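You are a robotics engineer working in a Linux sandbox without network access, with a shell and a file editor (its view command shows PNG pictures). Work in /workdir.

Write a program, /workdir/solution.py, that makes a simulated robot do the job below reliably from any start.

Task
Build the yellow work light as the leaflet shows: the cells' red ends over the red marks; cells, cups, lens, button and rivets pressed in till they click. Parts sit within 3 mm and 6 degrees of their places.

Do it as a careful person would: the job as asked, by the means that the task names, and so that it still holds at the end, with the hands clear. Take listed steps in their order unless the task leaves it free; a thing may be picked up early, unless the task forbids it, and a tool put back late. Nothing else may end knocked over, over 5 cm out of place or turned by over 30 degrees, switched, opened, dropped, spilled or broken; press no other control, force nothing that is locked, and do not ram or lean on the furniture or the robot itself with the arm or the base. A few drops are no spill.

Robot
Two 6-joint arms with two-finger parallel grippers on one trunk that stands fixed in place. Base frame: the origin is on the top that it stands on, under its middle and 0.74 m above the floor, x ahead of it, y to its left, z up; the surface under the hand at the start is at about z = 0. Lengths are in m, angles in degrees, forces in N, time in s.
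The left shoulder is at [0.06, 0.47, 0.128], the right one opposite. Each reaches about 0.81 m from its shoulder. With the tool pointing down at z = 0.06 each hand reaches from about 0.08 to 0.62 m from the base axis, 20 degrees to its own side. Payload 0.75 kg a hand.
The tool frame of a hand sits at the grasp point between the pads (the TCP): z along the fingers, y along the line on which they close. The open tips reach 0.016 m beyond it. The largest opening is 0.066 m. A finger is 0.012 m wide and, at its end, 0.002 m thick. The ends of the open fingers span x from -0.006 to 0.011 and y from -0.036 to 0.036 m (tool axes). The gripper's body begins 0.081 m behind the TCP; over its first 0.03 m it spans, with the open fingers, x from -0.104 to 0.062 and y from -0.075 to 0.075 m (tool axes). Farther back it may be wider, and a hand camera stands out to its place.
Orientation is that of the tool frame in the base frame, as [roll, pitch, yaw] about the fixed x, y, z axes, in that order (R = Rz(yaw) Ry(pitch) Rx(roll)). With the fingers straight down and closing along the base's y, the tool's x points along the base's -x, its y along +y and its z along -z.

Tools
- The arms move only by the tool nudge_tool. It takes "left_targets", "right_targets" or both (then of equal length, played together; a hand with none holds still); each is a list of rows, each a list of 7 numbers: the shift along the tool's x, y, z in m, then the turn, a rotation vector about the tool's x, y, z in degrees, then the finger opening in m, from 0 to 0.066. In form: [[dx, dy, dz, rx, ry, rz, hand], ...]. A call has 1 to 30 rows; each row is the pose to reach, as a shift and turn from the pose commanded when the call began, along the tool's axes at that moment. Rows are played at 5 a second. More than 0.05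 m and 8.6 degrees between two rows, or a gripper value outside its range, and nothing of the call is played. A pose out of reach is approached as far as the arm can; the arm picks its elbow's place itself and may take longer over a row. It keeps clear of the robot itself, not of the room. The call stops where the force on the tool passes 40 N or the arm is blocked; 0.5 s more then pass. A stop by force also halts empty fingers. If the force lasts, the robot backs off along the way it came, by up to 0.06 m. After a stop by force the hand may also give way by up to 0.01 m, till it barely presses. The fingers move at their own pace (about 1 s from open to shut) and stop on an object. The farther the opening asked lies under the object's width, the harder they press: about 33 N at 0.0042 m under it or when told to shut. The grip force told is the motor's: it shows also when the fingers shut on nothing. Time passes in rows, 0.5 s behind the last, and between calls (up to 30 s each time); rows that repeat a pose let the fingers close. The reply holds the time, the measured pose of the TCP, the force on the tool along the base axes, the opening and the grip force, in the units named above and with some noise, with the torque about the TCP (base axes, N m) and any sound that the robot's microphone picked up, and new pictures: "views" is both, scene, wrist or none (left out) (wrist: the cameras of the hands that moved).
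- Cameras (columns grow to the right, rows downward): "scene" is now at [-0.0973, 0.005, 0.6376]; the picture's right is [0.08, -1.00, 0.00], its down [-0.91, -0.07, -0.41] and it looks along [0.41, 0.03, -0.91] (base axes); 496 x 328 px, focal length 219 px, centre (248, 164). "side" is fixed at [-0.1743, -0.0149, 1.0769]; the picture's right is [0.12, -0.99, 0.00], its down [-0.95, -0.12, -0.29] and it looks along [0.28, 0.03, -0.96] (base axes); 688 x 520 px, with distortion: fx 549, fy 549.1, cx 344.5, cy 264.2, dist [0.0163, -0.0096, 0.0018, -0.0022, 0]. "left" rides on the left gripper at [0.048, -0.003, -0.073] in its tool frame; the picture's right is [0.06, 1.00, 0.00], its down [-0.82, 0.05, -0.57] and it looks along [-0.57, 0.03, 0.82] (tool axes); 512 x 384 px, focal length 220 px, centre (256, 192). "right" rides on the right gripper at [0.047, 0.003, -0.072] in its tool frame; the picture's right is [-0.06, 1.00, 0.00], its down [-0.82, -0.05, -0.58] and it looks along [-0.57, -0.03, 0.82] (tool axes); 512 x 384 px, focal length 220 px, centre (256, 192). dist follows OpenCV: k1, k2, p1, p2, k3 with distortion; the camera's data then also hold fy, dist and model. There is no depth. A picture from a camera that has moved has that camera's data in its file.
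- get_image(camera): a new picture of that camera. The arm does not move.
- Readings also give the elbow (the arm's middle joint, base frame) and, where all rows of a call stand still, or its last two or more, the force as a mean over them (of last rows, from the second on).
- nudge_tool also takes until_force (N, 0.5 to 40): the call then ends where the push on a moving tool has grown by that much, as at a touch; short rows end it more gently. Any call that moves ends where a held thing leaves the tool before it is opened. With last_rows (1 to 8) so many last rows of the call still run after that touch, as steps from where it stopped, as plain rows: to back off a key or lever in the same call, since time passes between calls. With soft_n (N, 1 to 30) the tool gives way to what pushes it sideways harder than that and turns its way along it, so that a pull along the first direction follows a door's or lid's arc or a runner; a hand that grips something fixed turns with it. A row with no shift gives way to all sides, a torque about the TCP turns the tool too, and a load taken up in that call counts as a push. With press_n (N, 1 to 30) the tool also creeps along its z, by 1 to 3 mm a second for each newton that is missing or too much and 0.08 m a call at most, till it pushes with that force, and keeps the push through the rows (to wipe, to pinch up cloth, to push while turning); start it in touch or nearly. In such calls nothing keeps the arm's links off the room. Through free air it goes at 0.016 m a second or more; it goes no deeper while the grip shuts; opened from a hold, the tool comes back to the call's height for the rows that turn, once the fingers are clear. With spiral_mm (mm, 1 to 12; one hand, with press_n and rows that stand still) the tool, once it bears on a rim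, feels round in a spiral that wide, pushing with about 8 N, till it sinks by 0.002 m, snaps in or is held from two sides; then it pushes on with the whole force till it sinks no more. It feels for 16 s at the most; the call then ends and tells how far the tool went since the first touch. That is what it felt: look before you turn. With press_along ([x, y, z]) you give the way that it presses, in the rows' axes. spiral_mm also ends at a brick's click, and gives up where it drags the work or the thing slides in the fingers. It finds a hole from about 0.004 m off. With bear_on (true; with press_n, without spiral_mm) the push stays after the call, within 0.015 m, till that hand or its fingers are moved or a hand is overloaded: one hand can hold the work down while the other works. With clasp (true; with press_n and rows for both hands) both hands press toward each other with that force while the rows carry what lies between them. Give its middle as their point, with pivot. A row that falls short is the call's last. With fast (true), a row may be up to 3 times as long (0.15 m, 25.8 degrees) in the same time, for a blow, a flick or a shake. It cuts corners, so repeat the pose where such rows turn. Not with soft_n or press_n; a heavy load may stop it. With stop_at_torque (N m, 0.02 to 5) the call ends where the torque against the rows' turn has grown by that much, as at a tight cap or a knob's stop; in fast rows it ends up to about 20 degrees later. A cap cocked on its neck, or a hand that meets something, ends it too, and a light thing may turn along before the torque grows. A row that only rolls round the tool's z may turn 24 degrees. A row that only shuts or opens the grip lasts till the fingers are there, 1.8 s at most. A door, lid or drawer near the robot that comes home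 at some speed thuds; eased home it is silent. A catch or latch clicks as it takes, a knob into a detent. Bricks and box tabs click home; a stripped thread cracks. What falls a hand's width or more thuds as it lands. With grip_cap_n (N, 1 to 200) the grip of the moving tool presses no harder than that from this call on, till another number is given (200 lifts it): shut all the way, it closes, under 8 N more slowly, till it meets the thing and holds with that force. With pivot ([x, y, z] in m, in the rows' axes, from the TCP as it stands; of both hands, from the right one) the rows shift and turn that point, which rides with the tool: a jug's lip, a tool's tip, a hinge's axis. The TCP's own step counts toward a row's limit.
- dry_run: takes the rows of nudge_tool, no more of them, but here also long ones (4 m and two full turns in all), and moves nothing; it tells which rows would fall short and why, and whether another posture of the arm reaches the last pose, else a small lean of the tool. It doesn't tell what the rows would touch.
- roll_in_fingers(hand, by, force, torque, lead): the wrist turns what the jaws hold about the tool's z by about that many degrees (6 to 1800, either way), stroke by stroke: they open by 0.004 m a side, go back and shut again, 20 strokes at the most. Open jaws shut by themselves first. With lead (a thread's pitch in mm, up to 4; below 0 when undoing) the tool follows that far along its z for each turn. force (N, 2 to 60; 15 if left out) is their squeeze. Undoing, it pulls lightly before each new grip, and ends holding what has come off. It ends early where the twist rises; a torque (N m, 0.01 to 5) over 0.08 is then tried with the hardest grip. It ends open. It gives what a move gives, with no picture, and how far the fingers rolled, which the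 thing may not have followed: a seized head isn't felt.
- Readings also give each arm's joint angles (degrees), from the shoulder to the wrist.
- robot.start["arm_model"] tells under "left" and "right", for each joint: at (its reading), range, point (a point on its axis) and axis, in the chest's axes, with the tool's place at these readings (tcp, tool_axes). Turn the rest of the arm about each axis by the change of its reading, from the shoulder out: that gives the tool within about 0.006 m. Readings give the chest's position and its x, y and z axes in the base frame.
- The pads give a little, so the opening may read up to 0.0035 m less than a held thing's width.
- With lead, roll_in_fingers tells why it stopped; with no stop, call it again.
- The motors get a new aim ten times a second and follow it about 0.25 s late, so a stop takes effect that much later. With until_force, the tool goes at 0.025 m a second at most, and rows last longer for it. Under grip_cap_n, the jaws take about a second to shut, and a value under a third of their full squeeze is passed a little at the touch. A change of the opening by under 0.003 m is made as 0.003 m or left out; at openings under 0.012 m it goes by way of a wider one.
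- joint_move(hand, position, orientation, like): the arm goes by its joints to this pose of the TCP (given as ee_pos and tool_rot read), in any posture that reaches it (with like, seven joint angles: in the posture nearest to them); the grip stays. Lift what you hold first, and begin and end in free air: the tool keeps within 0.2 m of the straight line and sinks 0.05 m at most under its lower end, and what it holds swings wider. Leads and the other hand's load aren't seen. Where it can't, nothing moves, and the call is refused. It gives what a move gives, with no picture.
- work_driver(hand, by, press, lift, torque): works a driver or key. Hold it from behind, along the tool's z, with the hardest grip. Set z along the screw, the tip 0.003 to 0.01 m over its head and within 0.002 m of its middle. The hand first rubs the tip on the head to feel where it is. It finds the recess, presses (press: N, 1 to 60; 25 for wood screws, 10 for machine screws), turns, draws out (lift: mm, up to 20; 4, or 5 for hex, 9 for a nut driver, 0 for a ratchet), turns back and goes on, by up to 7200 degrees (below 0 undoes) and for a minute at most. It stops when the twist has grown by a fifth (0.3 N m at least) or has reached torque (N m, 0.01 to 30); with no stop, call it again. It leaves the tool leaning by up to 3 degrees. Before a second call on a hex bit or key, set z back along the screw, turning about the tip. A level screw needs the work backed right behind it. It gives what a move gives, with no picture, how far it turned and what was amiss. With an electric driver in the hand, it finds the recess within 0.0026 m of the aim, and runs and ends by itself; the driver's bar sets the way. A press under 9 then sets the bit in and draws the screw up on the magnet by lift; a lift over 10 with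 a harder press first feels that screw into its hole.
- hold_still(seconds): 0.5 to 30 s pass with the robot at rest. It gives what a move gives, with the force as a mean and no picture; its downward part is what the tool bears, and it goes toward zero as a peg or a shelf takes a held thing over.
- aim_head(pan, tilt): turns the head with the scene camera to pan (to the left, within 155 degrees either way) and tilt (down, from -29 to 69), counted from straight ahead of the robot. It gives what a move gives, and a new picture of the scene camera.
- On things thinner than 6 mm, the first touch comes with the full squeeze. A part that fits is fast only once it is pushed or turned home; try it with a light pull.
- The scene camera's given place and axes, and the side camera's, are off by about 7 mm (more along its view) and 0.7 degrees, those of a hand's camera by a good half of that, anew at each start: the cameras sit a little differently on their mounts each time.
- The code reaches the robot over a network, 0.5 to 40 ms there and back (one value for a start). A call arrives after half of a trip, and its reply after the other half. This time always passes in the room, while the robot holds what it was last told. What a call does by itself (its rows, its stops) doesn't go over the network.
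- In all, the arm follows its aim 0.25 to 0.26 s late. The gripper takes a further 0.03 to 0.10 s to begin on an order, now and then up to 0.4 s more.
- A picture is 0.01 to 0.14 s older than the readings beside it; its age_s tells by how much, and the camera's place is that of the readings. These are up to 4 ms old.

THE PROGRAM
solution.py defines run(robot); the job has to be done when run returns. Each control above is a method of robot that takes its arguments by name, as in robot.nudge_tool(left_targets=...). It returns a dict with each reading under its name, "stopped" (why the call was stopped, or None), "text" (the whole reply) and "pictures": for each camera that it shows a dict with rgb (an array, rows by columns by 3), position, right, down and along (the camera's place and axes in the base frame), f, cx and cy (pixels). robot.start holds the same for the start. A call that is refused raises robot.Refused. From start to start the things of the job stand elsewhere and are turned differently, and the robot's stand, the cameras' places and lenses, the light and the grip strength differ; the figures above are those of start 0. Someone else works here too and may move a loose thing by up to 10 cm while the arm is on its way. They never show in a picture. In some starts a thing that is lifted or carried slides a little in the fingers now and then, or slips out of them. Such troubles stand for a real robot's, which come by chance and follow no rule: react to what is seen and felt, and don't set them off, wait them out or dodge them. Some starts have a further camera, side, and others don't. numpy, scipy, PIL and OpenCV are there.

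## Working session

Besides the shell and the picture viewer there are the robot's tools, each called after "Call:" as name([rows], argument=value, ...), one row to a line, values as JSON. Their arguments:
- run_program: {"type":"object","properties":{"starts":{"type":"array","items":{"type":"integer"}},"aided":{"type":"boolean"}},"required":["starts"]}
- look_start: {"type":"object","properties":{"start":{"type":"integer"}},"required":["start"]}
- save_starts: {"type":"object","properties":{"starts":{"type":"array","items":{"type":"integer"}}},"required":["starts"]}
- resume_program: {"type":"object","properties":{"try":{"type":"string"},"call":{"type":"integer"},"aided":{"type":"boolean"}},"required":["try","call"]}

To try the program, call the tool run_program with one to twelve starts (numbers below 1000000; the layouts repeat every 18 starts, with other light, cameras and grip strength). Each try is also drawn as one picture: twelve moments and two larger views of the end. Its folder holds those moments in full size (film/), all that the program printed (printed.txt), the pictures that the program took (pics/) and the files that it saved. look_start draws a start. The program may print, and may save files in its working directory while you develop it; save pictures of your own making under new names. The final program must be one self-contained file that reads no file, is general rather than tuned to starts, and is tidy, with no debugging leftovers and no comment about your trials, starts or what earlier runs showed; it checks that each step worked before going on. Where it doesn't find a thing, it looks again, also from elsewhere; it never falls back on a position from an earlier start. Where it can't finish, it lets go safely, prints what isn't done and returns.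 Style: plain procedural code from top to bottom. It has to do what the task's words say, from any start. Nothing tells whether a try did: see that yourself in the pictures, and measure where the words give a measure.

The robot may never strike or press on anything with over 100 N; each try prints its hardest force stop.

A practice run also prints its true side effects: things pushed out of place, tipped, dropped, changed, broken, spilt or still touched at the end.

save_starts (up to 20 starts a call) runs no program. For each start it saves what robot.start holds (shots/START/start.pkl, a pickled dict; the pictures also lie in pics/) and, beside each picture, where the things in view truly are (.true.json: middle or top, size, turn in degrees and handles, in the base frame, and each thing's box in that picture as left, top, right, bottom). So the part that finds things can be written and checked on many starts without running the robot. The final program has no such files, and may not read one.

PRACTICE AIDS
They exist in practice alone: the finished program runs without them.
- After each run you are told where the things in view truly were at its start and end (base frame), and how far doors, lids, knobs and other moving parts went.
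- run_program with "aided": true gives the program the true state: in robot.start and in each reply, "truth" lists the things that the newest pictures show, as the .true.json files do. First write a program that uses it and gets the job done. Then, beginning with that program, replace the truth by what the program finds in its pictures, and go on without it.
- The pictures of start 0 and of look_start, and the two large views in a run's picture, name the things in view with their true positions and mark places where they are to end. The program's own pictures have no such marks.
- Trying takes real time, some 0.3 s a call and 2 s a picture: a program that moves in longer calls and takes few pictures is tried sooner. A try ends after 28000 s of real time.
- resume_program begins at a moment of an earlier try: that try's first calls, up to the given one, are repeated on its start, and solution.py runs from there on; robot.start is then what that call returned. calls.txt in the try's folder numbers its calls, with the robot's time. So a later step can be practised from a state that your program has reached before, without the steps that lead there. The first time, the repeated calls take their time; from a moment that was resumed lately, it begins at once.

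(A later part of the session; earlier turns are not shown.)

```bash
cd /workdir; cat tools/mk.sh tools/ed.py tools/tr.sh; cat tools/snap.py; ls tools; sed -n 150,160p src/50_survey.py; ls runs | tail -30
```

```text
#!/bin/bash
# mk.sh [stop step] [resume checkpoint]; mk.sh final
cd /workdir
if [ "$1" = final ]; then cat src/[0-9]*.py > solution.py; else
(cat src/[0-9]*.py tools/hooks.py; echo "_STOP, _RESUME = ${1:-99}, '$2'") > solution.py; fi
python3 -c "import ast;ast.parse(open('solution.py').read())" && wc -l solution.py
def sub(f, a, b):
    f='/workdir/src/'+f if not f.startswith(('/','tools')) else f
    s=open(f).read(); assert s.count(a)==1, (f,s.count(a),a[:80]); open(f,'w').write(s.replace(a,b))
def fn(f, name, new):
    """replace a top-level function"""
    import re
    f='/workdir/src/'+f; s=open(f).read()
    m=re.search(r'^def %s\(.*?(?=^\S|\Z)'%name, s, re.S|re.M); 
    m=re.search(r'^def %s\((?:.*\n)(?:(?:[ \t].*)?\n)*'%name, s, re.M); assert m,(f,name)
    tail='\n\n' if m.end()<len(s) else ''
    open(f,'w').write(s[:m.start()]+(new.strip('\n')+'\n'+tail if new.strip() else '')+s[m.end():])
#!/bin/bash
# tr.sh RUN START FROM TO [pattern] [width]
sed 's/  */ /g; s/\[ /[/g; s/ \]/]/g; s/-0\. /0 /g; s/0\. /0 /g; s/ [0-9.]*s$//; s/ miss \[.*//' /workdir/runs/$(printf %03d $1)_start$2/trace.txt | awk -v a=$3 -v b=$4 '$1+0>=a && $1+0<=b' | grep -E "${5:-.}" | cut -c1-${6:-170}
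import sys,glob,pickle,os,time
sys.path.insert(0,'/workdir/tools')
exec(''.join(open(f).read() for f in sorted(glob.glob('/workdir/src/[0-9]*.py'))))
from mont import mont
from data import label
np.set_printoptions(precision=2,suppress=True,linewidth=200)
_C={}
def rundir(run,start=None): return glob.glob(f'/workdir/runs/{run:03d}_start{"*" if start is None else start}')[0]
def snaps(d):
    if d not in _C: _C.clear(); _C[d]=pickle.load(open(d+'/snaps.pkl','rb'))
    return _C[d]
def renew(job):
    b=job.get('back')
    if b and 'solids' in b:
        n=min(i for i,x in enumerate(b['solids']) if x[2]=='green'); b['solids']=SOLIDS['back']+b['solids'][n:]; b['shape']=shape(b['solids'],2.5)
def snap(d,call):
    S=snaps(d); k=[i for i,s in enumerate(S) if s[0]>=call][0]; n,h,st,pic,tr=S[k]; job=pickle.loads(st); arm=job['arms'][h]; renew(job)
    F=sorted((f for f in glob.glob(f'{d}/pics/*.png') if f.endswith(('left.png','right.png')) and not os.path.basename(f).startswith('000')),key=lambda f:int(os.path.basename(f).split('_')[0]))
    pic=dict(pic,rgb=cv2.imread(F[k])[:,:,::-1]); view=make_view(pic,tool(arm)@arm['mount']); hide_fingers(view,arm['mount'],arm['opening']); view['picture']=pic; view['call']=n; view['truth']=tr
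    return job,arm,view
def overlay(view,items,s=2,box=None,txt=''):
    """items: (solid,pose,others,colour)"""
    im=cv2.resize(np.ascontiguousarray(view['picture']['rgb'][:,:,::-1]),None,fx=s,fy=s,interpolation=cv2.INTER_CUBIC)
    for solid,pose,others,col in items:
        L=outline(view,solid,pose,others)
        for p in project(view,apply(inv(view['pose'])@pose,L['edges'][:,:3])): cv2.circle(im,tuple(int(v) for v in (p+.5)*s*16-8),16,col,-1,cv2.LINE_AA,4)
    if box is not None: im=im[int(box[1]*s):int(box[3]*s),int(box[0]*s):int(box[2]*s)]
    return label(im,f"{view['call']} {txt}")
def show(job,arm,view,s=2,box=None,txt=''):
    return overlay(view,[(shape_of(t),t['pose'],neighbours(job,t),(0,0,255) if t is arm['held'] else (0,255,0) if t['sure'] else (255,0,255)) for t in job['things'] if np.linalg.norm(t['pose'][:3,3]-view['pose'][:3,3])<330],s,box,txt)
if __name__=='__main__':
    d=rundir(int(sys.argv[1]),int(sys.argv[2])); s=float(sys.argv[3]); ims=[]
    for c in sys.argv[4:]:
        job,arm,view=snap(d,int(c)); ims.append(show(job,arm,view,s,(0,0,512,int(os.environ.get('H',300)))))
    mont(ims,'/workdir/v/a.png',max(1,int(1600/512/s)))
ba_back.py
base.py
cups.py
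data.py
dev.py
ed.py
held.py
holds.py
holdset.py
hooks.py
kin.py
mk.sh
mock.py
mont.py
pfit.py
snap.py
tr.sh
truth.py
zoom.py


def take_stock(job, view):
    """Adds to the known things those missing ones that a picture shows."""
    hide_room(job, view)
    for thing in job["things"]:
        if thing["kind"] != "stand":
            hide(view, apply(thing["pose"], corners(shape_of(thing), 8)))
    wanted = {kind: count - len(things_of(job, kind)) for kind, count in job["left"].items()}
    job["things"] += find_things(view, wanted, job["refuted"], things_of(job, "stand"))

014_start18
014_start23
014_start32
014_start35
015_start23
015_start32
016_start18
016_start23
016_start32
016_start35
017_start36
017_start37
017_start38
017_start39
017_start40
017_start41
017_start42
017_start43
018_start44
018_start45
018_start46
018_start47
018_start48
018_start49
018_start50
018_start51
018_start52
018_start53
018_start54
018_start55
```

```bash
cd /workdir; for s in 48 49 54 51 53; do echo "== $s"; grep -E "TROUBLE|RESULT|TEXT|CRASH|False" runs/018_start$s/trace.txt | grep -v "heard: snap" | cut -c1-200 | head -40; done
```

```text
== 48
 25    59  site [238. -36.  15.] [(-26, 'strip', False)]
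 40    88    TEXT stopped in row 5 (left hand): the held thing left the tool; the commanded pose is now the measured one
 40    88 TROUBLE Trying again: stopped in row 5 (left hand): the held thing left the tool; the commanded pose is now the measured one
 43    92  site [238. -36.  15.] [(-26, 'strip', False)]
186   365    TEXT the left tool went since the first touch: [0.0002, -0.0006, -0.0011]
219   412    TEXT stopped in row 3 (left hand): the force on the tool passed its limit at 43 N (the readings are from after the stop); the commanded pose is now the measured one
286   516    TEXT stopped in row 3 (right hand): the force on the tool passed its limit at 43 N (the readings are from after the stop); the commanded pose is now the measured one
331   590 TROUBLE Trying again: the light is not where it was
348   623 TROUBLE Trying again: the light is not in sight
354   635 TROUBLE Trying again: the light is not in sight
360   648 TROUBLE Trying again: the light is not in sight
366   661 TROUBLE Trying again: the light is not in sight
372   674 TROUBLE Trying again: the light is not in sight
378   687 TROUBLE Trying again: the light is not in sight
379   695 RESULT Not done: cell, switch, strip, cup, cup, cup, cup, front, lens, button, rivet, rivet, rivet, rivet
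== 49
 26    60  site [238.  36. 165.] [(-30, 'lens', False)]
188   340    TEXT stopped in row 3 (left hand): the force on the tool passed its limit at 46 N (the readings are from after the stop); the commanded pose is now the measured one
215   385 TROUBLE Trying again: the light is not where it was
235   426 TROUBLE Trying again: the light is not in sight
241   435 TROUBLE Trying again: the light is not in sight
247   444 TROUBLE Trying again: the light is not in sight
253   453 TROUBLE Trying again: the light is not in sight
259   462 TROUBLE Trying again: the light is not in sight
265   471 TROUBLE Trying again: the light is not in sight
271   480 TROUBLE Trying again: the light is not in sight
272   485 RESULT Not done: cell, switch, strip, cup, cup, cup, cup, front, lens, button, rivet, rivet, rivet, rivet
== 54
 25    58  site [238. -36.  15.] [(37, 'cell', False)]
260   464  inspect cup False
278   498   hold False  step [-0. -0. -0. -0. -0. -0.] open 28.3
300   535  inspect cup False
311   556  inspect cup False
316   567  inspect cup False
325   583  inspect cup False
336   603  inspect cup False
348   626  inspect cup False
363   653  inspect cup False
378   685  inspect cup False
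395   716  inspect cup False
396   721 RESULT Not done: cup, front, lens, button, rivet, rivet, rivet, rivet
== 51
 25    61  site [226.  24. 150.] [(-15, 'rivet', False), (18, 'lens', False), (36, 'switch', False)]
 27    68  site [226. -24.  30.] [(-27, 'cup', True), (18, 'lens', False)]
 53   114 TROUBLE Trying again: the back has moved
285   533   hold False  step [-0. -0. -0. -0. -0. -0.] open 29.0
337   612   hold False  step [-0. -0. -0. -0. -0. -0.] open 28.8
419   766    TEXT the left tool went since the first touch: [-0.0001, 0.0007, -0.0003]
525   974 TROUBLE Trying again: the arm does not come onto its pose
572  1071   hold False  step [-0. -0. -0. -0. -0. -0.] open 10.7
581  1085   hold False  step [-0. -0. -0. -0. -0. -0.] open 10.7
586  1099    TEXT the right tool went since the first touch: [-0.0002, 0.0005, -0.0088] | stopped in row 2 (right hand): it sank and bears again, or is held from two sides; the commanded pose is now t
637  1191    TEXT the left tool went since the first touch: [0.0, 0.0016, -0.0121] | stopped in row 2 (left hand): it sank and bears again, or is held from two sides; the commanded pose is now the mea
665  1243 TROUBLE Trying again: the arm does not come onto its pose
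681  1276 TROUBLE Trying again: the arm does not come onto its pose
697  1309 TROUBLE Trying again: the arm does not come onto its pose
713  1342 TROUBLE Trying again: the arm does not come onto its pose
729  1374 TROUBLE Trying again: the arm does not come onto its pose
803  1506 RESULT The work light is built.
== 53
 25    59  site [238. -36.  15.] [(18, 'cup', False)]
 42    91    TEXT stopped in row 13 (right hand): the held thing left the tool; the commanded pose is now the measured one
 42    91 TROUBLE Trying again: stopped in row 13 (right hand): the held thing left the tool; the commanded pose is now the measured one
106   214 TROUBLE Trying again: the arm does not come onto its pose
121   244 TROUBLE Trying again: the arm does not come onto its pose
136   273 TROUBLE Trying again: the arm does not come onto its pose
151   303 TROUBLE Trying again: the arm does not come onto its pose
166   333 TROUBLE Trying again: the arm does not come onto its pose
184   363    TEXT stopped in row 3 (left hand): the held thing left the tool; the commanded pose is now the measured one
184   363 TROUBLE Trying again: stopped in row 3 (left hand): the held thing left the tool; the commanded pose is now the measured one
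377   687   hold False  step [-0. -0. -0. -0. -0. -0.] open 28.3
424   763   hold False  step [-0. -0. -0. -0. -0. -0.] open 27.9
469   837   hold False  step [-0. -0. -0. -0. -0. -0.] open 29.0
770  1373 RESULT The work light is built.
```

```bash
cd /workdir; tools/tr.sh 18 48 150 332 . 190 | head -190
```

```text
151 290 fit cell r28 s0.83 n69 step [-0.2 2.2 -10.1 -2.4 0 -0.] at [470.9 284.3 0.2 56.4]
151 290 fit rivet r28 s0.80 n22 step [-0.1 2.5 14.3 14.3 0 -0.] at [493.8 160.1 0 14.3]
151 290 inspect cell True
151 290 plan cell cost 3.7 left open 29 tool [472.8 287.2 19.2 -180 0 -123.6] -> [254.4 -31.3 22.8 -180 0.2 -164.7]
155 300 fit cell r9 s0.79 n67 step [0 -0.1 -0.3 -0.2 0 0.] at [470.8 284. 0.2 56.6]
155 300 align 0 from [0.3 0.5 -0.8 0.1 -0.1 -0.5] to [0.3 0.5 -0.8 0.1 -0.1 -0.5] trim [1 -4 -2 -8 10 -15]
160 306 sink -0.1,0.1,17.2/4 0.4,-0.1,11.1/5 -0.6,0.5,3.9/3 0.4,-0.1,1.1/5 0.3,-0.2,-0.0/5
161 308 grip 17.0 32.4
163 309 hold True step [4.1 0 3.3 0 2.5 0.2] open 17.0
165 314 fit back r10 s0.87 n136 step [0.1 0.3 -0.1 0 0.1 0.1] at [237.7 -35.7 -0.3 15.4]
165 314 sight [12. 0.] doubt 0.36 foreseen 0.33
168 320 hold True step [-0.2 0 0 0 -0.6 0.1] open 17.0
168 320 track [-0.1 0.1 -0.2 0 0 0.]
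171 327 align 3 from [0 -1.3 -0.6 0.2 -0.7 -0.2] to [0 0.1 0.4 0.1 0.1 0.2] trim [0 -31 15 0 -3 0]
174 331 sink -0.2,0.7,18.4/7 -0.5,0.4,14.9/8 -0.5,0.3,14.8/14
177 334 fit back r10 s0.85 n131 step [0 0.1 0.4 0 0 -0.] at [237.5 -35.5 -0.1 15.4]
177 334 sight [13. -1.] doubt 0.35 foreseen 0.35
180 340 hold True step [-5. 0 0.5 0 0 0.3] open 17.0
180 340 track [0 0.1 -0.3 0 0 0.]
182 345 align 2 from [4.4 0.8 -2.1 0.2 -0.1 -0.5] to [-0.4 0 -1.3 -0.1 0.2 -0.1] trim [-5 -27 -10 20 20 -31]
185 349 sink -0.1,0.3,14.8/5 0.5,-0.1,13.4/12 0.6,-0.3,13.2/15
186 365 TEXT the left tool went since the first touch: [0.0002, -0.0006, -0.0011]
186 365 feel moved [0.4 -1. -1.1 -0.6 -0.4 0.7] F [0 0.9 9.4]
189 368 reset left [1 -33 -12 -1 5 3]
191 371 fit back r10 s0.90 n138 step [-3.2 3.4 0.2 0 0 -1.] at [233.4 -33.1 -0.2 14.4]
191 371 sight [14. 2.] doubt 0.36 foreseen 0.36
194 376 hold True step [-1. 0 2.8 0 1.2 -0.3] open 17.0
194 376 track [0.2 0.2 -0.3 0 -0.1 -0.]
197 384 align 3 from [1.2 0.7 -5.1 0 1.4 0.5] to [0.8 -1.1 1.3 -0.2 -0.1 0.3] trim [-8 -14 -19 18 16 1]
200 388 sink -0.7,1.1,14.7/3 0.0,-0.3,10.6/6 0.2,-0.4,10.0/14
205 393 press -0.0,-0.0,-0.1/10 -0.0,-0.1,-0.2/18 -0.0,-0.1,-0.3/23 -0.3,-0.0,-1.8/27 -0.3,0.1,-1.6/-4
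209 397 track [-0.2 0 0.3 0 0 0.]
209 397 tamp back [0.237, -0.033, 0.022] 15.0 | cell[-58.9 0.3 14.] y-1 t6; cell[13.3 -0.5 19.] y0 t15
211 401 fit back r10 s0.88 n126 step [0 0.3 -0.1 0.1 -0.1 0.1] at [233.3 -32.7 -0.3 14.5]
212 404 align 0 from [0 1.1 -2.9 0.2 0.2 0.] to [0 1.1 -2.9 0.2 0.2 0.] trim [-6 -11 -18 8 11 -7]
214 406 sink 0.4,-0.5,15.6/6 0.8,-2.2,14.8/10
219 412 TEXT stopped in row 3 (left hand): the force on the tool passed its limit at 43 N (the readings are from after the stop); the commanded pose is now the measured one
220 413 press 0.0,-0.2,-0.4/15 -0.0,-0.2,-0.5/19 -0.0,-0.2,-0.5/24 -0.2,-0.3,-0.8/28 -1.3,-2.3,-0.8/2 -1.5,-0.9,0.5/-5
222 416 STEP 1 cell
224 417 reset left [-2 -29 -2 8 -11 -2]
227 427 fit cell r28 s0.77 n58 step [-0.6 3.7 0.2 -2.2 -1.2 -0.] at [246.5 -25.8 10.5 16.5]
227 427 fit rivet r28 s0.93 n25 step [0 22.7 16.7 82.3 0 0.] at [236. 60.2 0 82.3]
227 427 inspect cell True
227 427 plan cell cost 4.1 right open 29 tool [249.5 -25. 29.5 179.7 1.4 -163.5] -> [250.2 -28.3 22.7 179.9 0.1 -165.5]
230 436 fit cell r9 s0.72 n59 step [-0.3 0.7 0.5 0.4 -1.2 0.] at [247. -24.9 10.8 16.1]
231 438 align 1 from [-2.5 -1.3 -4.1 -0.9 1.3 0.2] to [0.5 0.9 1. 0.1 0 -0.1] trim [-18 -33 20 8 -19 -35]
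236 445 sink -0.1,0.1,21.2/5 0.1,-0.2,15.2/4 0.1,-0.1,10.2/5 -0.0,0.2,3.9/6 0.1,0.3,-0.1/5
237 446 grip 17.0 32.8
239 448 hold True step [-1.8 -0.1 1.2 0 0.1 0.1] open 17.0
241 450 fit back r10 s0.80 n125 step [1. 0.6 0.3 -0.1 0.2 0.6] at [234.1 -31.8 -0.1 15.1]
241 450 sight [15. 0.] doubt 0.44 foreseen 0.37
244 456 hold True step [-0.1 0.1 0.3 0 -0.6 0.2] open 17.0
244 456 track [-0.1 0.3 0 0 0 -0.]
246 460 align 2 from [-1.2 -0.4 -2.2 -0.2 -0.6 -0.3] to [-0.5 0.3 -1.9 -0.2 0 0.1] trim [-21 -33 -3 29 -2 -48]
250 465 sink -0.5,0.3,13.6/4 -0.4,0.7,9.6/5 -0.3,0.8,8.3/12 -0.3,0.9,8.2/14
255 471 press 0.0,-0.0,-0.0/13 -0.1,-0.3,-1.0/14 -0.1,-0.3,-1.0/22 -0.1,-0.4,-1.1/25 -0.4,-0.6,-1.2/-4
258 475 fit back r10 s0.81 n121 step [-2. -1.7 0.1 0 -0.1 -0.2] at [232.5 -33.6 0 14.8]
258 475 sight [15. 0.] doubt 0.42 foreseen 0.36
261 480 hold True step [0.5 0 -0.8 0 -1. -0.1] open 17.0
261 480 track [0.2 0.4 -0.1 0 0 -0.]
262 483 align 1 from [-1.1 -0.7 -1.2 -0.2 -0.9 -0.1] to [-0.2 0.2 0.2 0.2 0 -0.] trim [-10 -17 6 7 -6 -36]
266 488 sink -0.5,-0.6,15.6/4 -0.1,-0.5,9.5/4 -0.2,0.4,8.0/12 -0.2,0.6,7.7/18
271 493 press 0.1,-0.0,0.1/12 0.1,-0.1,0.1/22 0.1,-0.1,0.1/26 0.1,-0.3,-0.3/29 -0.1,-0.1,-0.5/-1
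275 499 track [-0.4 0.1 0.2 0 0.1 0.]
275 499 tamp back [0.234, -0.037, 0.022] 14.0 | cell[-58.7 0.2 14.] y0 t6; cell[14.6 0.5 19.] y0 t14
277 503 fit back r10 s0.86 n119 step [0 0.3 0 0 -0.2 -0.1] at [232.1 -32.9 0.1 14.8]
279 507 align 1 from [-1.3 0.2 -1. 0.1 0 0.1] to [-0.1 -0.1 -0.7 -0.3 -0.1 -0.2] trim [-18 -11 -6 17 5 -33]
281 510 sink -0.1,-0.0,16.4/7 -0.4,2.3,15.9/12
286 516 TEXT stopped in row 3 (right hand): the force on the tool passed its limit at 43 N (the readings are from after the stop); the commanded pose is now the measured one
287 516 press 0.0,-0.0,-0.2/15 0.0,-0.1,-0.1/18 0.0,-0.1,-0.2/30 0.1,-0.1,-0.1/32 -1.9,1.1,-0.4/-1 -1.2,0.5,-0.3/-6
289 520 STEP 1 cell
291 522 reset right [4 -23 -2 -4 -16 5]
293 525 fit cell r28 s0.80 n55 step [-0.2 -0.9 -2. -1.2 -1.1 -0.] at [244.2 -30.2 9.4 15.8]
293 525 inspect cell True
293 525 plan cell cost 4.1 left open 29 tool [240.2 -31.4 28.3 -179.7 -2. 15.8] -> [242.1 -30.3 23.2 180 -0.2 14.8]
298 541 fit cell r9 s0.82 n52 step [0.7 -3.3 -2.6 1.8 -5.4 0.] at [243.4 -33.8 8.7 13.9]
299 543 align 1 from [0.5 5.4 -2.1 -1.5 5.3 1.8] to [-0.9 1. -2.8 0.1 0 0.1] trim [0 15 -103 8 76 13]
303 548 sink -0.5,-0.1,18.0/5 0.2,-0.6,12.3/5 -0.1,-0.9,6.8/5 -0.2,0.0,0.0/3
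304 550 grip 17.0 33.2
306 551 hold True step [0.1 0 -0.1 0 0.3 0.1] open 17.0
308 554 fit back r10 s0.87 n141 step [-2.2 -1.2 -0.4 0.1 0.1 -0.1] at [230.2 -34.7 -0.3 14.7]
308 554 sight [-16. -2.] doubt 0.34 foreseen 0.32
311 560 hold True step [-0.2 0 1.7 0 3.6 -0.] open 17.0
311 560 track [0.2 0.1 -0.2 0 0 0.]
315 569 align 4 from [-0.5 1.5 -4.1 1. -3.5 0.1] to [0.2 0.5 -1.3 0.2 0.1 0.4] trim [0 -16 -65 3 38 -3]
319 574 sink 0.4,-0.5,15.7/3 0.3,-1.6,11.0/7 0.1,-1.9,9.3/9 0.1,-1.9,9.1/12
324 580 press -0.1,0.1,-0.6/10 -1.7,0.8,-3.8/16 -1.7,0.8,-4.1/21 -1.7,0.8,-4.3/25 -1.6,0.8,-4.1/3
327 584 fit back r10 s0.16 n25 step [-10.4 -3.2 0.7 -0.1 0.1 0.3] at [221.2 -40.2 0.1 15.]
327 584 fit back r28 s0.25 n39 step [-10.5 13.6 0.7 0 0.3 0.7] at [216.8 -24. 0.2 15.4]
329 587 fit back r10 s0.12 n30 step [-2.2 -3.9 0.5 -0.1 0.1 0.4] at [229.3 -38.8 0 15.2]
329 587 fit back r28 s0.13 n29 step [-6. -9.1 0.6 -0.1 0.1 -2.4] at [226.9 -44.8 0 12.3]
331 590 fit back r10 s0.09 n15 step [3. -0.7 0.6 -0.1 0.1 -1.3] at [233.4 -34.5 0 13.4]
331 590 fit back r28 s0.17 n24 step [20.2 -28.4 0.6 0 0.1 -2.2] at [257.1 -56.9 0.1 12.5]
331 590 TROUBLE Trying again: the light is not where it was
```

View /workdir/start0/pics/000_scene.png

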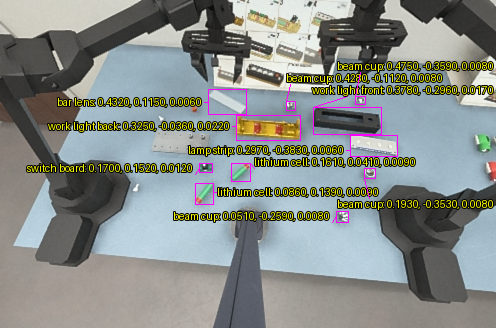

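```bash
cd /workdir; cat /tmp/st.py; python3 /tmp/st.py 018 cell | cut -c1-220 | head -90
```

```text
import sys,glob,re
kind=sys.argv[2]
for f in sorted(glob.glob(f'/workdir/runs/{sys.argv[1]}_start*/trace.txt')):
    cur=None; out=[]
    for l in open(f):
        l=re.sub(r' +',' ',l.strip()).replace('[ ','[').replace(' ]',']')
        w=l.split(' ')
        if len(w)<3: continue
        if w[2]=='STEP': cur=w[4]; out.append('|') if cur==kind else None
        if cur!=kind: continue
        if w[2]=='hold':
            v=re.findall(r'-?\d+\.\d*',l.split('step')[1]); out.append(f"{w[0]}h{'' if w[3]=='True' else 'X'}({float(v[0]):.1f},{float(v[2]):.1f},{float(v[4]):.0f})")
        if w[2]=='sink':
            last=l.split(' miss')[0].split(' ')[-1]; out.append('s'+last.split(',')[-1])
        if w[2] in('press','tamp','feel','TROUBLE'): out.append(w[2][0].upper()+w[2][1])
        if 'snap' in l: out.append('*')
    print(f.split('start')[1][:-10],' '.join(out)[:int(sys.argv[3]) if len(sys.argv)>3 else 330])
44 | s0.1/4 153h(0.1,0.1,1) 158h(0.1,-0.2,0) * s1.9/9 | s-1.1/2 183h(0.4,0.7,2) 189h(0.1,-0.5,-0) s7.6/12 * Pr
45 | s-0.7/5 53h(-1.4,0.7,1) 59h(-0.2,0.6,-1) * s1.3/9 | s0.2/4 82h(-1.8,2.0,1) 88h(1.3,-1.1,-0) s13.2/8 97h(0.3,-0.5,-0) s8.0/12 Pr Ta s15.5/16 Pr | s0.1/5 147h(-0.1,0.2,1) 152h(-0.1,0.3,0) s10.2/22 Pr 166h(-1.5,-0.6,1)
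46 | s0.3/4 123h(0.4,0.1,2) 128h(0.1,-0.2,0) * s3.3/12 | s-0.0/5 155h(0.0,1.0,2) 161h(-0.0,-0.3,1) s6.9/12 * Pr
47 | s-0.6/6 133h(0.3,0.0,2) 138h(-0.1,0.1,0) * s3.4/13 | s-0.2/5 162h(-0.3,1.7,-0) 168h(0.4,-0.3,-0) * s2.6/10
48 | s-0.4/6 128h(0.1,0.6,1) 134h(0.4,-0.4,1) s3.9/8 * Pr | s-0.0/5 163h(4.1,3.3,2) 168h(-0.2,-0.0,-1) s14.8/14 180h(-5.0,0.5,-0) s13.2/15 Fe 194h(-1.0,2.8,1) s10.0/14 Pr Ta s14.8/10 Pr | s-0.1/5 239h(-1.8,1.2,0) 244h(-0
49 | s-0.8/6 113h(0.3,-1.1,1) 119h(-0.1,0.0,0) * s2.0/8 | s0.1/5 142h(-1.6,1.9,-0) 147h(2.2,-1.9,-0) s7.1/16 Pr 163h(-1.8,-2.0,-2) s8.0/17 Pr Ta s15.0/11 Pr | s-1.6/2 209h(-0.7,1.8,-0) TR 217h(-2.6,2.5,0) s1.2/8 TR TR TR
50 | s-0.2/5 84h(-0.7,2.5,2) 89h(-0.1,0.0,0) * s2.8/13 | s0.4/5 112h(-0.4,0.1,1) 118h(-0.2,0.4,-0) * s2.2/11
51 | s-0.3/4 120h(-1.2,1.5,0) 127h(-0.1,0.3,-0) s5.2/11 * Pr | s0.6/4 155h(-1.5,2.0,0) 161h(-0.2,0.3,-0) * s0.7/9
52 | s0.1/10 115h(-0.1,0.2,-1) 120h(0.1,-0.2,0) * s2.2/11 | s0.7/4 141h(-0.4,2.8,2) 147h(-0.2,0.3,-0) s6.7/16 * Pr
53 | TR | TR | TR | TR | TR | s1.0/5 TR | s-0.8/6 202h(-0.7,2.9,2) 205h(-0.3,0.3,0) s1.1/10 | s0.7/5 226h(0.1,-0.1,-1) 231h(0.1,-0.0,-0) * s2.2/9 | s0.4/4 254h(0.2,-0.4,-1) 259h(-0.1,0.1,-0) * s1.0/9
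54 | s0.7/5 91h(-0.0,0.8,1) 97h(0.1,-0.4,0) * s2.3/9 | s-0.3/5 119h(0.2,0.4,-1) 124h(0.0,-0.0,-0) s6.3/11 * Pr
55 | s0.2/5 82h(-0.2,1.0,2) 87h(-0.0,-0.1,0) * s1.6/15 | s0.0/4 107h(-1.1,1.6,-0) 113h(0.3,-0.2,-0) * s1.3/10
```

```bash
cd /workdir; cat tools/hooks.py
```

```text
# ===== development hooks (not part of the final program) =====
import pickle as _pk, time as _time, copy as _copy, os as _os, traceback as _tb
np.set_printoptions(precision=1, suppress=True, linewidth=220)
_S = {'calls': 0, 't': 0, 'truth': None, 'job': None, 'snaps': []}
_OUT = []
def _say(*a):
    line = '%3d %5.0f ' % (_S['calls'], _S['t']) + ' '.join(str(x) for x in a)
    _OUT.append(line)
    with open('trace.txt', 'a') as f: f.write(line + '\n')
class _Robot:
    def __init__(self, r): self._r = r; self.start = r.start; self.Refused = r.Refused
    def __getattr__(self, n):
        def call(**k):
            r = getattr(self._r, n)(**k)
            if n != 'dry_run': _S['calls'] += 1
            _S['t'] = r.get('time', _S['t'])
            if r.get('truth'): _S['truth'] = r['truth']
            extra = [l for l in r['text'].split('\n') if not l.startswith(('time', 'left', 'right', 'chest', 'head', 'stops so', 'truth'))]
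            if extra and n != 'dry_run': _say('   TEXT', ' | '.join(extra)[:260])
            _S['last'] = r
            return r
        return call
def _p(T): return np.r_[T[:3, 3], Rotation.from_matrix(T[:3, :3]).as_euler('xyz', degrees=True)]
def _state(job): return _pk.dumps({k: ({h: {a: b for a, b in arm.items() if a != 'optics'} for h, arm in v.items()} if k == 'arms' else v) for k, v in job.items() if k != 'robot'})
def _wrap(name, after=None, before=None):
    if name not in globals(): return
    f = globals()[name]
    def g(*a, **k):
        b = before(*a, **k) if before else None
        t = _time.process_time(); r = f(*a, **k); _S['dt'] = _time.process_time() - t
        if after: after(r, b, *a, **k)
        return r
    globals()[name] = g
def _true(name):
    T = _S['truth'] or []
    T = T['things'] if isinstance(T, dict) else T
    return [t for t in T if name in t['name']]
_NAMES = {'back': 'light back', 'front': 'light front'}
def _rel():
    b = _true('light back')
    if not b: return ''
    B = flat(b[0]['centre'][0] * 1000, b[0]['centre'][1] * 1000, b[0]['yaw']); out = []
    for t in _true(''):
        c = apply(inv(B), np.array(t['centre']) * 1000)
        if abs(c[0]) < 110 and abs(c[1]) < 32 and t is not b[0]: out.append('%s%s y%d t%d' % (t['name'].split()[-1], c, wrap(t['yaw'] - b[0]['yaw']), t['tilt']))
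    return 'back %s %s | ' % (b[0]['centre'], b[0]['yaw']) + '; '.join(out[-5:])
def _look(r, b, job, arm):
    _S['snaps'].append((_S['calls'], arm['hand'], _state(job), {k: v for k, v in r['picture'].items() if k != 'rgb'}, _S['truth']))
_wrap('look', _look)
_wrap('best_fit', lambda r, b, job, view, thing, radius: _say('  fit', thing['kind'], 'r%d' % radius, 's%.2f n%.0f' % (r['score'], r['count']), 'step', step_between(thing['pose'], r['pose']), 'at', _p(r['pose'] @ inv(lying(thing['kind'])))[[0, 1, 2, 5]], '%.1fs' % _S['dt']))
_wrap('find_hold', lambda r, b, job, arm, view: _say('  hold', r, (np.linalg.inv(np.eye(4)) @ np.eye(4) is None) or '', 'step', step_between(inv(b), inv(arm['hold'])) * -1, 'open %.1f' % arm['opening']), lambda job, arm, view: arm['hold'])
_wrap('track_light', lambda r, b, job, view: _say('  track', step_between(b, job['back']['pose'])), lambda job, view: job['back']['pose'])
_wrap('solve_arm', lambda r, b, arm, s, *a: _say('  solve', arm['hand'], len(s), 'misfit %.2f' % r[1], 'off', arm['offsets'], 'mount', step_between(arm['first mount'], arm['mount']), 'back', _p(r[0])[[0, 1, 5]], '%.1fs' % _S['dt']))
_wrap('sight_back', lambda r, b, *a: r[0] is None and _say('  sight_back failed'))
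_wrap('sight_seat', lambda r, b, job, arm, goal, seat: _say('  sight', step_between(goal, tool(arm))[:2].round(), 'doubt %.2f' % doubt_at(seat, job['back']['certainty']), 'foreseen %.2f' % doubt_at(seat, foresee(job, arm, tool(arm)))))
def _plan(r, b, job, thing, pose, targets):
    if pose is thing['pose']: _say(' plan', thing['kind'], 'cost %.1f' % r['cost'], *((r['arm']['hand'], 'open', r['opening'], 'tool', _p(pose @ r['grasp']), '->', _p(r['target'] @ r['grasp'])) if 'arm' in r else ()), '%.1fs' % _S['dt'])
_wrap('plan', _plan)
_wrap('choose_site', lambda r, b, job: _say(' site', _p(r[0])[[0, 1, 5]], [(round(g), t['kind'], t['sure']) for g, t in r[1]]))
_wrap('take_stock', lambda r, b, job, view: _say(' stock', 'leaf', _p(job['leaflet'])[[0, 1, 5]], ' '.join('%s(%.0f,%.0f)' % (t['kind'], *footing(t)[:2, 3]) for t in job['things']), '%.1fs' % _S['dt']))
def _miss(arm, goal, point=TIP[:3, 3]): return np.r_[apply(tool(arm), point) - apply(goal, point), goal[:3, :3] @ step_between(goal, tool(arm))[3:]]
_wrap('align', lambda r, b, job, arm, goal, point, tol: _say('  align', _S['calls'] - b[0], 'from', b[1], 'to', _miss(arm, goal, point), 'trim', np.round(arm['bias'] * 100).astype(int)), lambda job, arm, goal, point, tol: (_S['calls'], _miss(arm, goal, point)))
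def _sink_before(job, arm, goal): _S['sink'] = (goal, [])
def _sink_after(r, b, job, arm, goal): _say('  sink', ' '.join(_S['sink'][1]), 'miss', _miss(arm, goal)); _S['sink'] = None
_wrap('sink', _sink_after, _sink_before)
_wrap('play', lambda r, b, job, arm, *a, **k: _S.get('sink') and _S['sink'][1].append('%.1f,%.1f,%.1f/%.0f' % (*_miss(arm, _S['sink'][0])[:3], arm['force'][2])))
_wrap('reset_aim', lambda r, b, job, arm: _say('  reset', arm['hand'], np.round((arm['aim'] - arm['joints']) * 100).astype(int)))
_wrap('set_grip', lambda r, b, job, arm, o: o == 0 and _say('  grip %.1f' % arm['opening'], _S['last'][arm['hand'] + '_grasp_force']))
def _press_before(job, arm, *a): _S['sink'] = (tool(arm), [])
def _press_after(r, b, job, arm, *a): _say('  press', ' '.join(_S['sink'][1])); _S['sink'] = None
_wrap('press', _press_after, _press_before)
_wrap('add_to_light', lambda r, b, job, thing, seat: _say('DONE', thing['kind'], 'by hand', _p(inv(job['back']['pose']) @ thing['pose'])[:3] - seat[:3, 3], _rel()))
_wrap('feel', lambda r, b, job, arm: _say('  feel moved', _miss(arm, b), 'F', arm['force']), lambda job, arm: tool(arm))
_print = print
def print(*a):
    if str(a[0]).startswith(('Trying', 'Not done', 'The work')): _say('TROUBLE' if a[0].startswith('Try') else 'RESULT', *a)
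    _print(*a)
_wrap('tamp', None, lambda job, thing: _say(' tamp', _rel()))
_wrap('inspect', lambda r, b, job, arm, thing: _say(' inspect', thing['kind'], r))
def _checkpoint(job, kind, seat):
    n = [i for i, s in enumerate(STEPS) if s[1] is seat][0]; _S['job'] = job
    _say('STEP', n, kind)
    _pk.dump((n, _S['calls'], _state(job)), open('ck_%03d.pkl' % _S['calls'], 'wb'))
    if n >= _STOP: raise SystemExit
_wrap('fit_part', None, _checkpoint)
_run = run
def run(robot):
    R = _Robot(robot)
    try:
        if _RESUME:
            n, _S['calls'], st = _pk.load(open(_RESUME, 'rb')); job = _pk.loads(st); job['robot'] = R
            job.setdefault('clicks', 0); job.setdefault('light lost', False); take_readings(job, robot.start)
            for arm in job['arms'].values(): arm['adrift'] = True
            build(job, STEPS[n:]); persist(job, 3, clear_hands)
        else:
            _run(R)
    except SystemExit:
        pass
    except Exception:
        _say('CRASH', _tb.format_exc()[-900:]); print(_OUT[-1])
    finally:
        _say('END', 'cpu %.0f' % _time.process_time()); print(_OUT[-1])
        _pk.dump(_S['snaps'], open('snaps.pkl', 'wb'))
```

```bash
cd /workdir; for r in 017 018; do python3 /tmp/st.py $r lens 400; done; echo; for r in 017 018; do python3 /tmp/st.py $r button 300; done;  echo; python3 /tmp/st.py 018 cup 600 | sed 's/[0-9]*h([^)]*) //g'
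```

```text
36 | s-0.9/4 341h(-0.1,1.1,-0) 347h(-1.1,-0.0,0) s3.5/11 Pr 363h(0.0,-0.1,-0) s3.5/14 * Pr
37 
38 | TR | s-0.1/5 383h(-0.4,1.5,-0) 388h(-0.6,-0.6,0) s4.3/12 * Pr
39 | s0.6/5 369h(-4.3,0.8,1) 372h(-0.0,0.1,-0) s2.1/11 | s-0.4/4 394h(-3.9,3.4,-0) 399h(-0.9,-2.4,1) s4.0/14 Pr 415h(0.1,-0.2,-0) s3.7/14 Pr Ta s13.2/21 * Pr
40 | s-1.7/4 372h(0.1,2.6,-1) 377h(-1.1,-2.3,2) s4.6/12 Pr 394h(0.3,-0.3,-1) s4.4/15 Fe * Pr
41 | s-0.4/3 363h(0.0,1.1,-0) 369h(-1.3,-0.4,1) s4.0/10 Pr 385h(0.2,-0.3,-1) s4.2/8 Fe Pr Ta s13.7/14 * Pr
42 | TR | s-0.6/4 349h(0.7,1.7,-1) 354h(-1.5,0.6,0) s4.6/14 Pr 370h(-1.1,0.2,-1) s4.4/14 Fe Pr Ta s12.6/16 Pr | s0.2/4 418h(-0.2,-0.0,-0) 424h(0.1,-0.5,0) s4.2/13 * Pr
43 | | | | | | |
44 | s0.7/4 408h(-1.2,-0.2,1) 413h(0.3,-0.4,0) s3.8/16 * Pr
45 | s-0.3/5 623h(-2.8,1.7,0) 628h(0.3,-0.9,0) s4.4/13 Pr 644h(-0.2,-0.1,1) s4.4/13 Fe Pr Ta | s0.1/5 TR | s0.3/5 TR | s-0.0/6 702h(-1.2,3.2,-1) 707h(0.2,0.3,0) s4.6/14 Pr 721h(-0.6,-0.3,-1) s4.4/16 Fe * Pr
46 | s-0.4/4 398h(-1.0,0.3,0) 403h(0.1,-0.2,0) s3.6/7 * Pr
47 | s-0.2/5 410h(-0.5,0.5,1) 415h(-1.5,0.1,1) s3.3/13 * Pr
48 
49 
50 | s0.2/4 338h(-2.4,3.0,-0) 343h(1.7,-3.4,1) s3.0/14 * Pr
51 | s-0.7/4 394h(-1.0,1.8,-0) 399h(0.2,-0.6,0) s5.0/11 Pr 414h(0.2,-0.2,-1) s4.5/11 Fe * Pr
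52 | s0.4/4 380h(0.8,1.8,-1) 385h(0.0,-0.0,0) s3.9/12 Pr 399h(-0.1,0.1,0) s3.9/8 Pr Ta s15.8/16 * Pr
53 | s0.0/4 528h(-2.4,0.2,1) 533h(0.1,-0.6,0) s4.3/8 * Pr
54 
55 | s0.5/4 339h(-1.1,1.8,-0) 344h(-1.2,-2.1,1) s3.4/13 * Pr

36 | s0.3/5 388h(-0.0,0.1,-0) 393h(0.8,0.9,-1) s2.4/11 * Pr
37 
38 | s-0.2/3 413h(0.4,0.1,-0) 418h(0.8,1.2,-1) s3.0/13 * Pr
39 | s-0.1/4 453h(-0.3,1.4,-2) 458h(-0.0,-0.5,1) s1.6/11 * Pr
40 | s0.8/6 421h(0.0,0.2,-0) 427h(0.7,0.8,-1) s2.7/11 * Pr
41 | s-0.3/4 424h(-0.3,0.0,-0) 430h(0.7,1.0,-1) s2.7/10 * Pr
42 | s0.0/5 446h(-0.7,-0.1,-0) 452h(0.8,0.8,-1) s1.9/10 * Pr
43 
44 | s-1.6/6 440h(0.0,1.1,-1) 446h(0.2,-0.3,0) s1.8/9 Pr 461h(0.2,-0.3,0) s2.1/12 Pr Ta s16.4/15 * Pr
45 | s-0.5/4 747h(-0.0,0.0,-0) 753h(-0.6,0.5,-1) * s1.7/17
46 | s0.6/4 426h(0.7,0.8,-1) 431h(0.3,0.7,-0) s3.0/9 * Pr
47 | s0.5/4 444h(0.3,0.1,-0) 449h(-0.8,0.7,-1) s2.5/8 * Pr
48 
49 
50 | s0.2/5 367h(-0.2,0.0,-0) 373h(1.4,0.5,-0) s10.3/16 384h(-0.0,-0.0,0) s10.3/16 Fe 398h(-0.0,-0.0,0) s10.0/18 408h(-0.1,0.1,-0) s10.2/19 Fe 420h(-0.0,0.1,-0) s8.3/15 432hX(-0.0,-0.0,-0) s3.5/14 Pr Ta s14.9/16 * Pr
51 | s0.1/4 441h(-0.0,0.0,-0) 447h(1.0,1.1,-1) s3.6/12 * Pr
52 | s-0.0/5 435h(-1.4,-0.2,-0) 440h(0.6,0.8,-1) s1.6/10 * Pr
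53 | s0.2/4 558h(-0.1,0.5,-1) 564h(-0.1,-0.0,0) s3.2/7 * Pr
54 
55 | s0.3/4 373h(-0.4,1.7,-2) 378h(0.1,-0.2,0) s1.1/11 * Pr

44 | s-0.8/4 s4.0/11 * Pr | s-0.3/6 298hX(-0.0,-0.0,-0) s3.7/16 * Pr | s0.0/5 326hX(-0.0,-0.0,-0) s4.0/16 * Pr | s-0.5/5 s3.8/11 * Pr
45 | s0.1/6 s2.9/16 * Pr | s0.1/5 512hX(-0.0,-0.0,-0) s3.2/12 * Pr | s0.4/5 s3.3/18 * Pr | s0.3/4 s3.7/15 * Pr
46 | s0.2/4 s3.6/11 * Pr | s-0.8/4 283hX(-0.0,-0.0,-0) s3.1/14 * Pr | s0.4/4 314hX(-0.0,-0.0,-0) s3.1/14 * Pr | s-0.6/4 s3.9/14 * Pr
47 | s0.6/5 s3.4/10 * Pr | s-0.1/4 s5.1/13 Pr s3.1/6 * Pr | s0.1/3 s3.7/12 * Pr | s-0.0/4 350hX(-0.0,-0.0,-0) s3.6/10 * Pr
48 
49 
50 | s-0.2/2 s3.4/13 * Pr | s-0.2/5 230hX(-0.0,-0.0,-0) s3.5/12 * Pr | s0.3/5 s3.5/8 * Pr | s0.1/5 285hX(-0.0,-0.0,-0) s3.6/14 * Pr
51 | s0.6/6 s2.9/9 * Pr | s-0.8/5 285hX(-0.0,-0.0,-0) s3.4/11 * Pr | s0.7/6 s2.9/11 * Pr | s0.5/5 337hX(-0.0,-0.0,-0) s3.8/14 * Pr
52 | s0.4/6 s3.7/12 * Pr | s0.7/4 255hX(-0.0,-0.0,-0) s3.4/13 * Pr | s-0.2/5 s2.4/12 * Pr | s-0.4/5 s4.1/14 * Pr
53 | s0.6/4 s4.2/12 * Pr | s0.3/4 377hX(-0.0,-0.0,-0) s3.0/13 * Pr | s0.2/4 s2.8/11 Pr 424hX(-0.0,-0.0,-0) s2.7/12 Pr Ta s5.6/16 * Pr | s-0.7/3 469hX(-0.0,-0.0,-0) s3.5/13 * Pr
54 | s-0.7/7 s4.2/12 * Pr | s-1.0/6 s2.4/14 * Pr | | s-0.9/4 278hX(-0.0,-0.0,-0) s2.9/9 * Pr | | | | | | | | |
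55 | s1.0/6 s4.0/8 * Pr | s0.0/6 s3.7/12 * Pr | s0.4/5 258hX(-0.0,-0.0,-0) s3.3/10 * Pr | s0.1/4 s4.9/14 * Pr
```

```bash
cd /workdir; for s in 44 46 48 51 52 54; do grep -A1 -B3 " press " runs/018_start$s/trace.txt | sed 's/  */ /g' | awk '$1<260' | grep -E "press|sink" | cut -c1-150 | head -4; done; cat /tmp/rv2.py; cat /tmp/pf.py | head -60
```

```text
197 381 sink -0.1,0.4,15.0/4 0.2,-0.2,9.9/4 0.5,-0.7,8.7/9 0.3,-0.8,7.7/13 0.3,-0.9,7.6/12 miss [ 0.3 -0.9 7.6 -0.4 -0. -0.2]
200 384 press -0.2,1.1,-3.6/7 -0.2,1.2,-4.7/16 -0.3,1.1,-4.7/0
166 323 sink 0.0,0.7,12.5/4 -0.2,-0.2,8.6/6 0.1,-0.4,7.1/10 0.1,-0.5,6.9/12 miss [ 0.1 -0.5 6.9 -0.1 0.1 0.2]
169 326 press -0.2,0.6,-3.8/10 -0.5,0.2,-6.0/14 -0.2,0.5,-5.9/-2
257 482 sink -0.7,-0.4,4.1/4 -0.5,0.4,3.6/11 miss [-0.5 0.4 3.6 -0.1 -0.1 -0. ]
143 278 sink 0.1,0.2,15.2/4 -0.0,0.2,9.5/4 0.0,-0.6,8.5/8 0.0,-0.5,7.4/11 0.1,-0.8,4.3/8 0.1,-0.8,3.9/8 miss [ 0.1 -0.8 3.9 -0.3 -0.1 -0.1]
145 280 press 0.0,0.4,-0.7/11 0.0,0.5,-0.6/-1
200 388 sink -0.7,1.1,14.7/3 0.0,-0.3,10.6/6 0.2,-0.4,10.0/14 miss [ 0.2 -0.4 10. -0.1 0.1 -0.4]
205 393 press -0.0,-0.0,-0.1/10 -0.0,-0.1,-0.2/18 -0.0,-0.1,-0.3/23 -0.3,-0.0,-1.8/27 -0.3,0.1,-1.6/-4
136 279 sink 1.0,-0.5,17.9/4 0.7,0.0,11.9/4 0.5,-0.9,7.7/5 0.2,-0.8,6.2/11 0.2,-0.8,5.2/11 0.2,-0.9,5.2/11 miss [ 0.2 -0.9 5.2 -0.4 0. 0.1]
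139 282 press -0.1,0.1,-0.1/9 0.1,0.4,-5.1/16 0.3,0.5,-5.0/-2
258 492 sink 0.7,-0.1,5.3/5 0.7,0.3,2.9/8 0.8,0.5,2.9/9 miss [ 0.8 0.5 2.9 0.1 -0.1 0.1]
152 300 sink 0.1,0.3,14.4/5 -0.2,0.5,8.9/5 -0.5,-0.1,7.1/12 -0.5,-0.3,6.7/16 miss [-0.5 -0.3 6.7 -0.4 0.2 0.1]
155 303 press 0.2,0.5,-3.6/8 0.0,0.5,-4.3/13 0.2,0.6,-4.2/-0
230 436 sink 0.1,-0.0,3.8/4 0.2,0.7,3.7/12 miss [ 0.2 0.7 3.7 0. -0.1 -0.4]
233 439 press 0.0,-0.1,-0.0/15 0.1,-0.3,-1.2/19 0.1,-0.3,-1.2/1
132 254 sink 0.5,-0.1,16.3/4 0.3,0.7,12.0/4 0.3,-0.1,7.4/6 0.3,-0.4,6.4/9 0.3,-0.4,6.3/11 miss [ 0.3 -0.4 6.3 -0.6 -0. -0.2]
135 257 press -0.5,0.6,-3.4/8 -0.4,0.5,-6.1/13 -0.1,0.6,-6.0/1
216 395 sink 0.0,-0.4,4.5/5 0.1,0.2,4.2/12 miss [ 0.1 0.2 4.2 -0. -0.1 0.1]
220 399 press -0.1,-0.0,-0.2/11 -0.0,-0.1,-1.1/18 0.2,-0.2,-2.2/19 0.4,-0.4,-2.0/0
import sys; A=sys.argv[1:]; sys.argv=['x']
exec(open('/workdir/tools/snap.py').read().split("if __name__")[0])
import re
run=int(A[0])
for st in map(int,A[1:]):
    d=rundir(run,st); L=open(d+'/trace.txt').read().split('\n'); step=-1
    for i,l in enumerate(L):
        if ' STEP ' in l: step=int(l.split()[3])
        if step>=11 and '  track ' in l and '  hold ' in L[i-1]:
            c=int(l.split()[0]); tr=np.array(re.search(r'\[(.*)\]',l).group(1).split(),float)
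            sk=[(j,m) for j,m in enumerate(L[i:i+4]) if '  sink ' in m]
            if not sk: continue
            job,arm,view=snap(d,c); T=tool(arm); f=unit(T[:2,2]); R=np.array([f,[-f[1],f[0]]]); lean=np.degrees(np.arccos(-T[2,2]))
            al=np.array(re.findall(r'to \[([^\]]*)\]',L[i+1])[0].split(),float)
            pts=[np.array(re.split('[,/]',p),float) for p in sk[0][1].split(' sink ')[1].split(' miss')[0].split()]
            s=' '.join('%.1f,%.1f,%.1f/%.0f'%(*(R@p[:2]),p[2],p[3]) for p in pts)
            fe=[m for m in L[i+sk[0][0]:i+sk[0][0]+4] if 'feel moved' in m]; e=''
            if fe: v=np.array(re.findall(r'\[([^\]]*)\]',fe[0])[0].split(),float); e='feel %.1f,%.1f,%.1f'%(*(R@v[:2]),v[2])
            print(f"{st}:{c} r{step-11} l{lean:.0f} reach{from_shoulder(arm['hand'],T[:3,3]):.0f}",'ok  ' if pts[-1][2]<5 else 'MISS','al %.1f,%.1f,%.1f |'%(*(R@al[:2]),al[2]),s,e)
exec(open('/workdir/tools/holdset.py').read())
def ev(D,S,spread=(1.0,0.25,0.15,0.3,0.2,0.3),out=None):
    R=[]
    for e in D:
        f=refine(e['view'],S,e['pose'],belief(e['pose'],spread,e['T']),e['others'],(5,3,2.5,2)); e['fit']=f['pose']
        if 'lines' not in f: continue
        w=f['lines']['weight']*(f['weight']>0.02)
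        R.append(((w*np.exp(-(f['miss']/0.8)**2)).sum()/f['lines']['weight'].sum(),*(inv(e['T'])@f['pose']-e['hold'])[:3,3]))
    R=np.array(R)
    if out is not None: print(out,len(R),'score %.3f'%R[:,0].mean(),'median',np.median(R[:,1:],0),'mad',1.5*np.median(abs(R[:,1:]-np.median(R[:,1:],0)),0),flush=True)
    return R[:,0].mean()
def opt(D,model,p,free,steps=(0.4,0.2)):
    p=np.array(p,float); best=ev(D,model(p),out=p)
    for step in steps:
        for k in free:
            for s in (1,-1):
                while True:
                    q=p.copy(); q[k]+=s*step
                    if q[k]<0.05: break
                    v=ev(D,model(q))
                    if v>best+0.002: p,best=q,v
                    else: break
        ev(D,model(p),out=p)
    ev(D,model(p),(2,0.25,1.5,0.5,2,0.5),out='loose')
    return p
```

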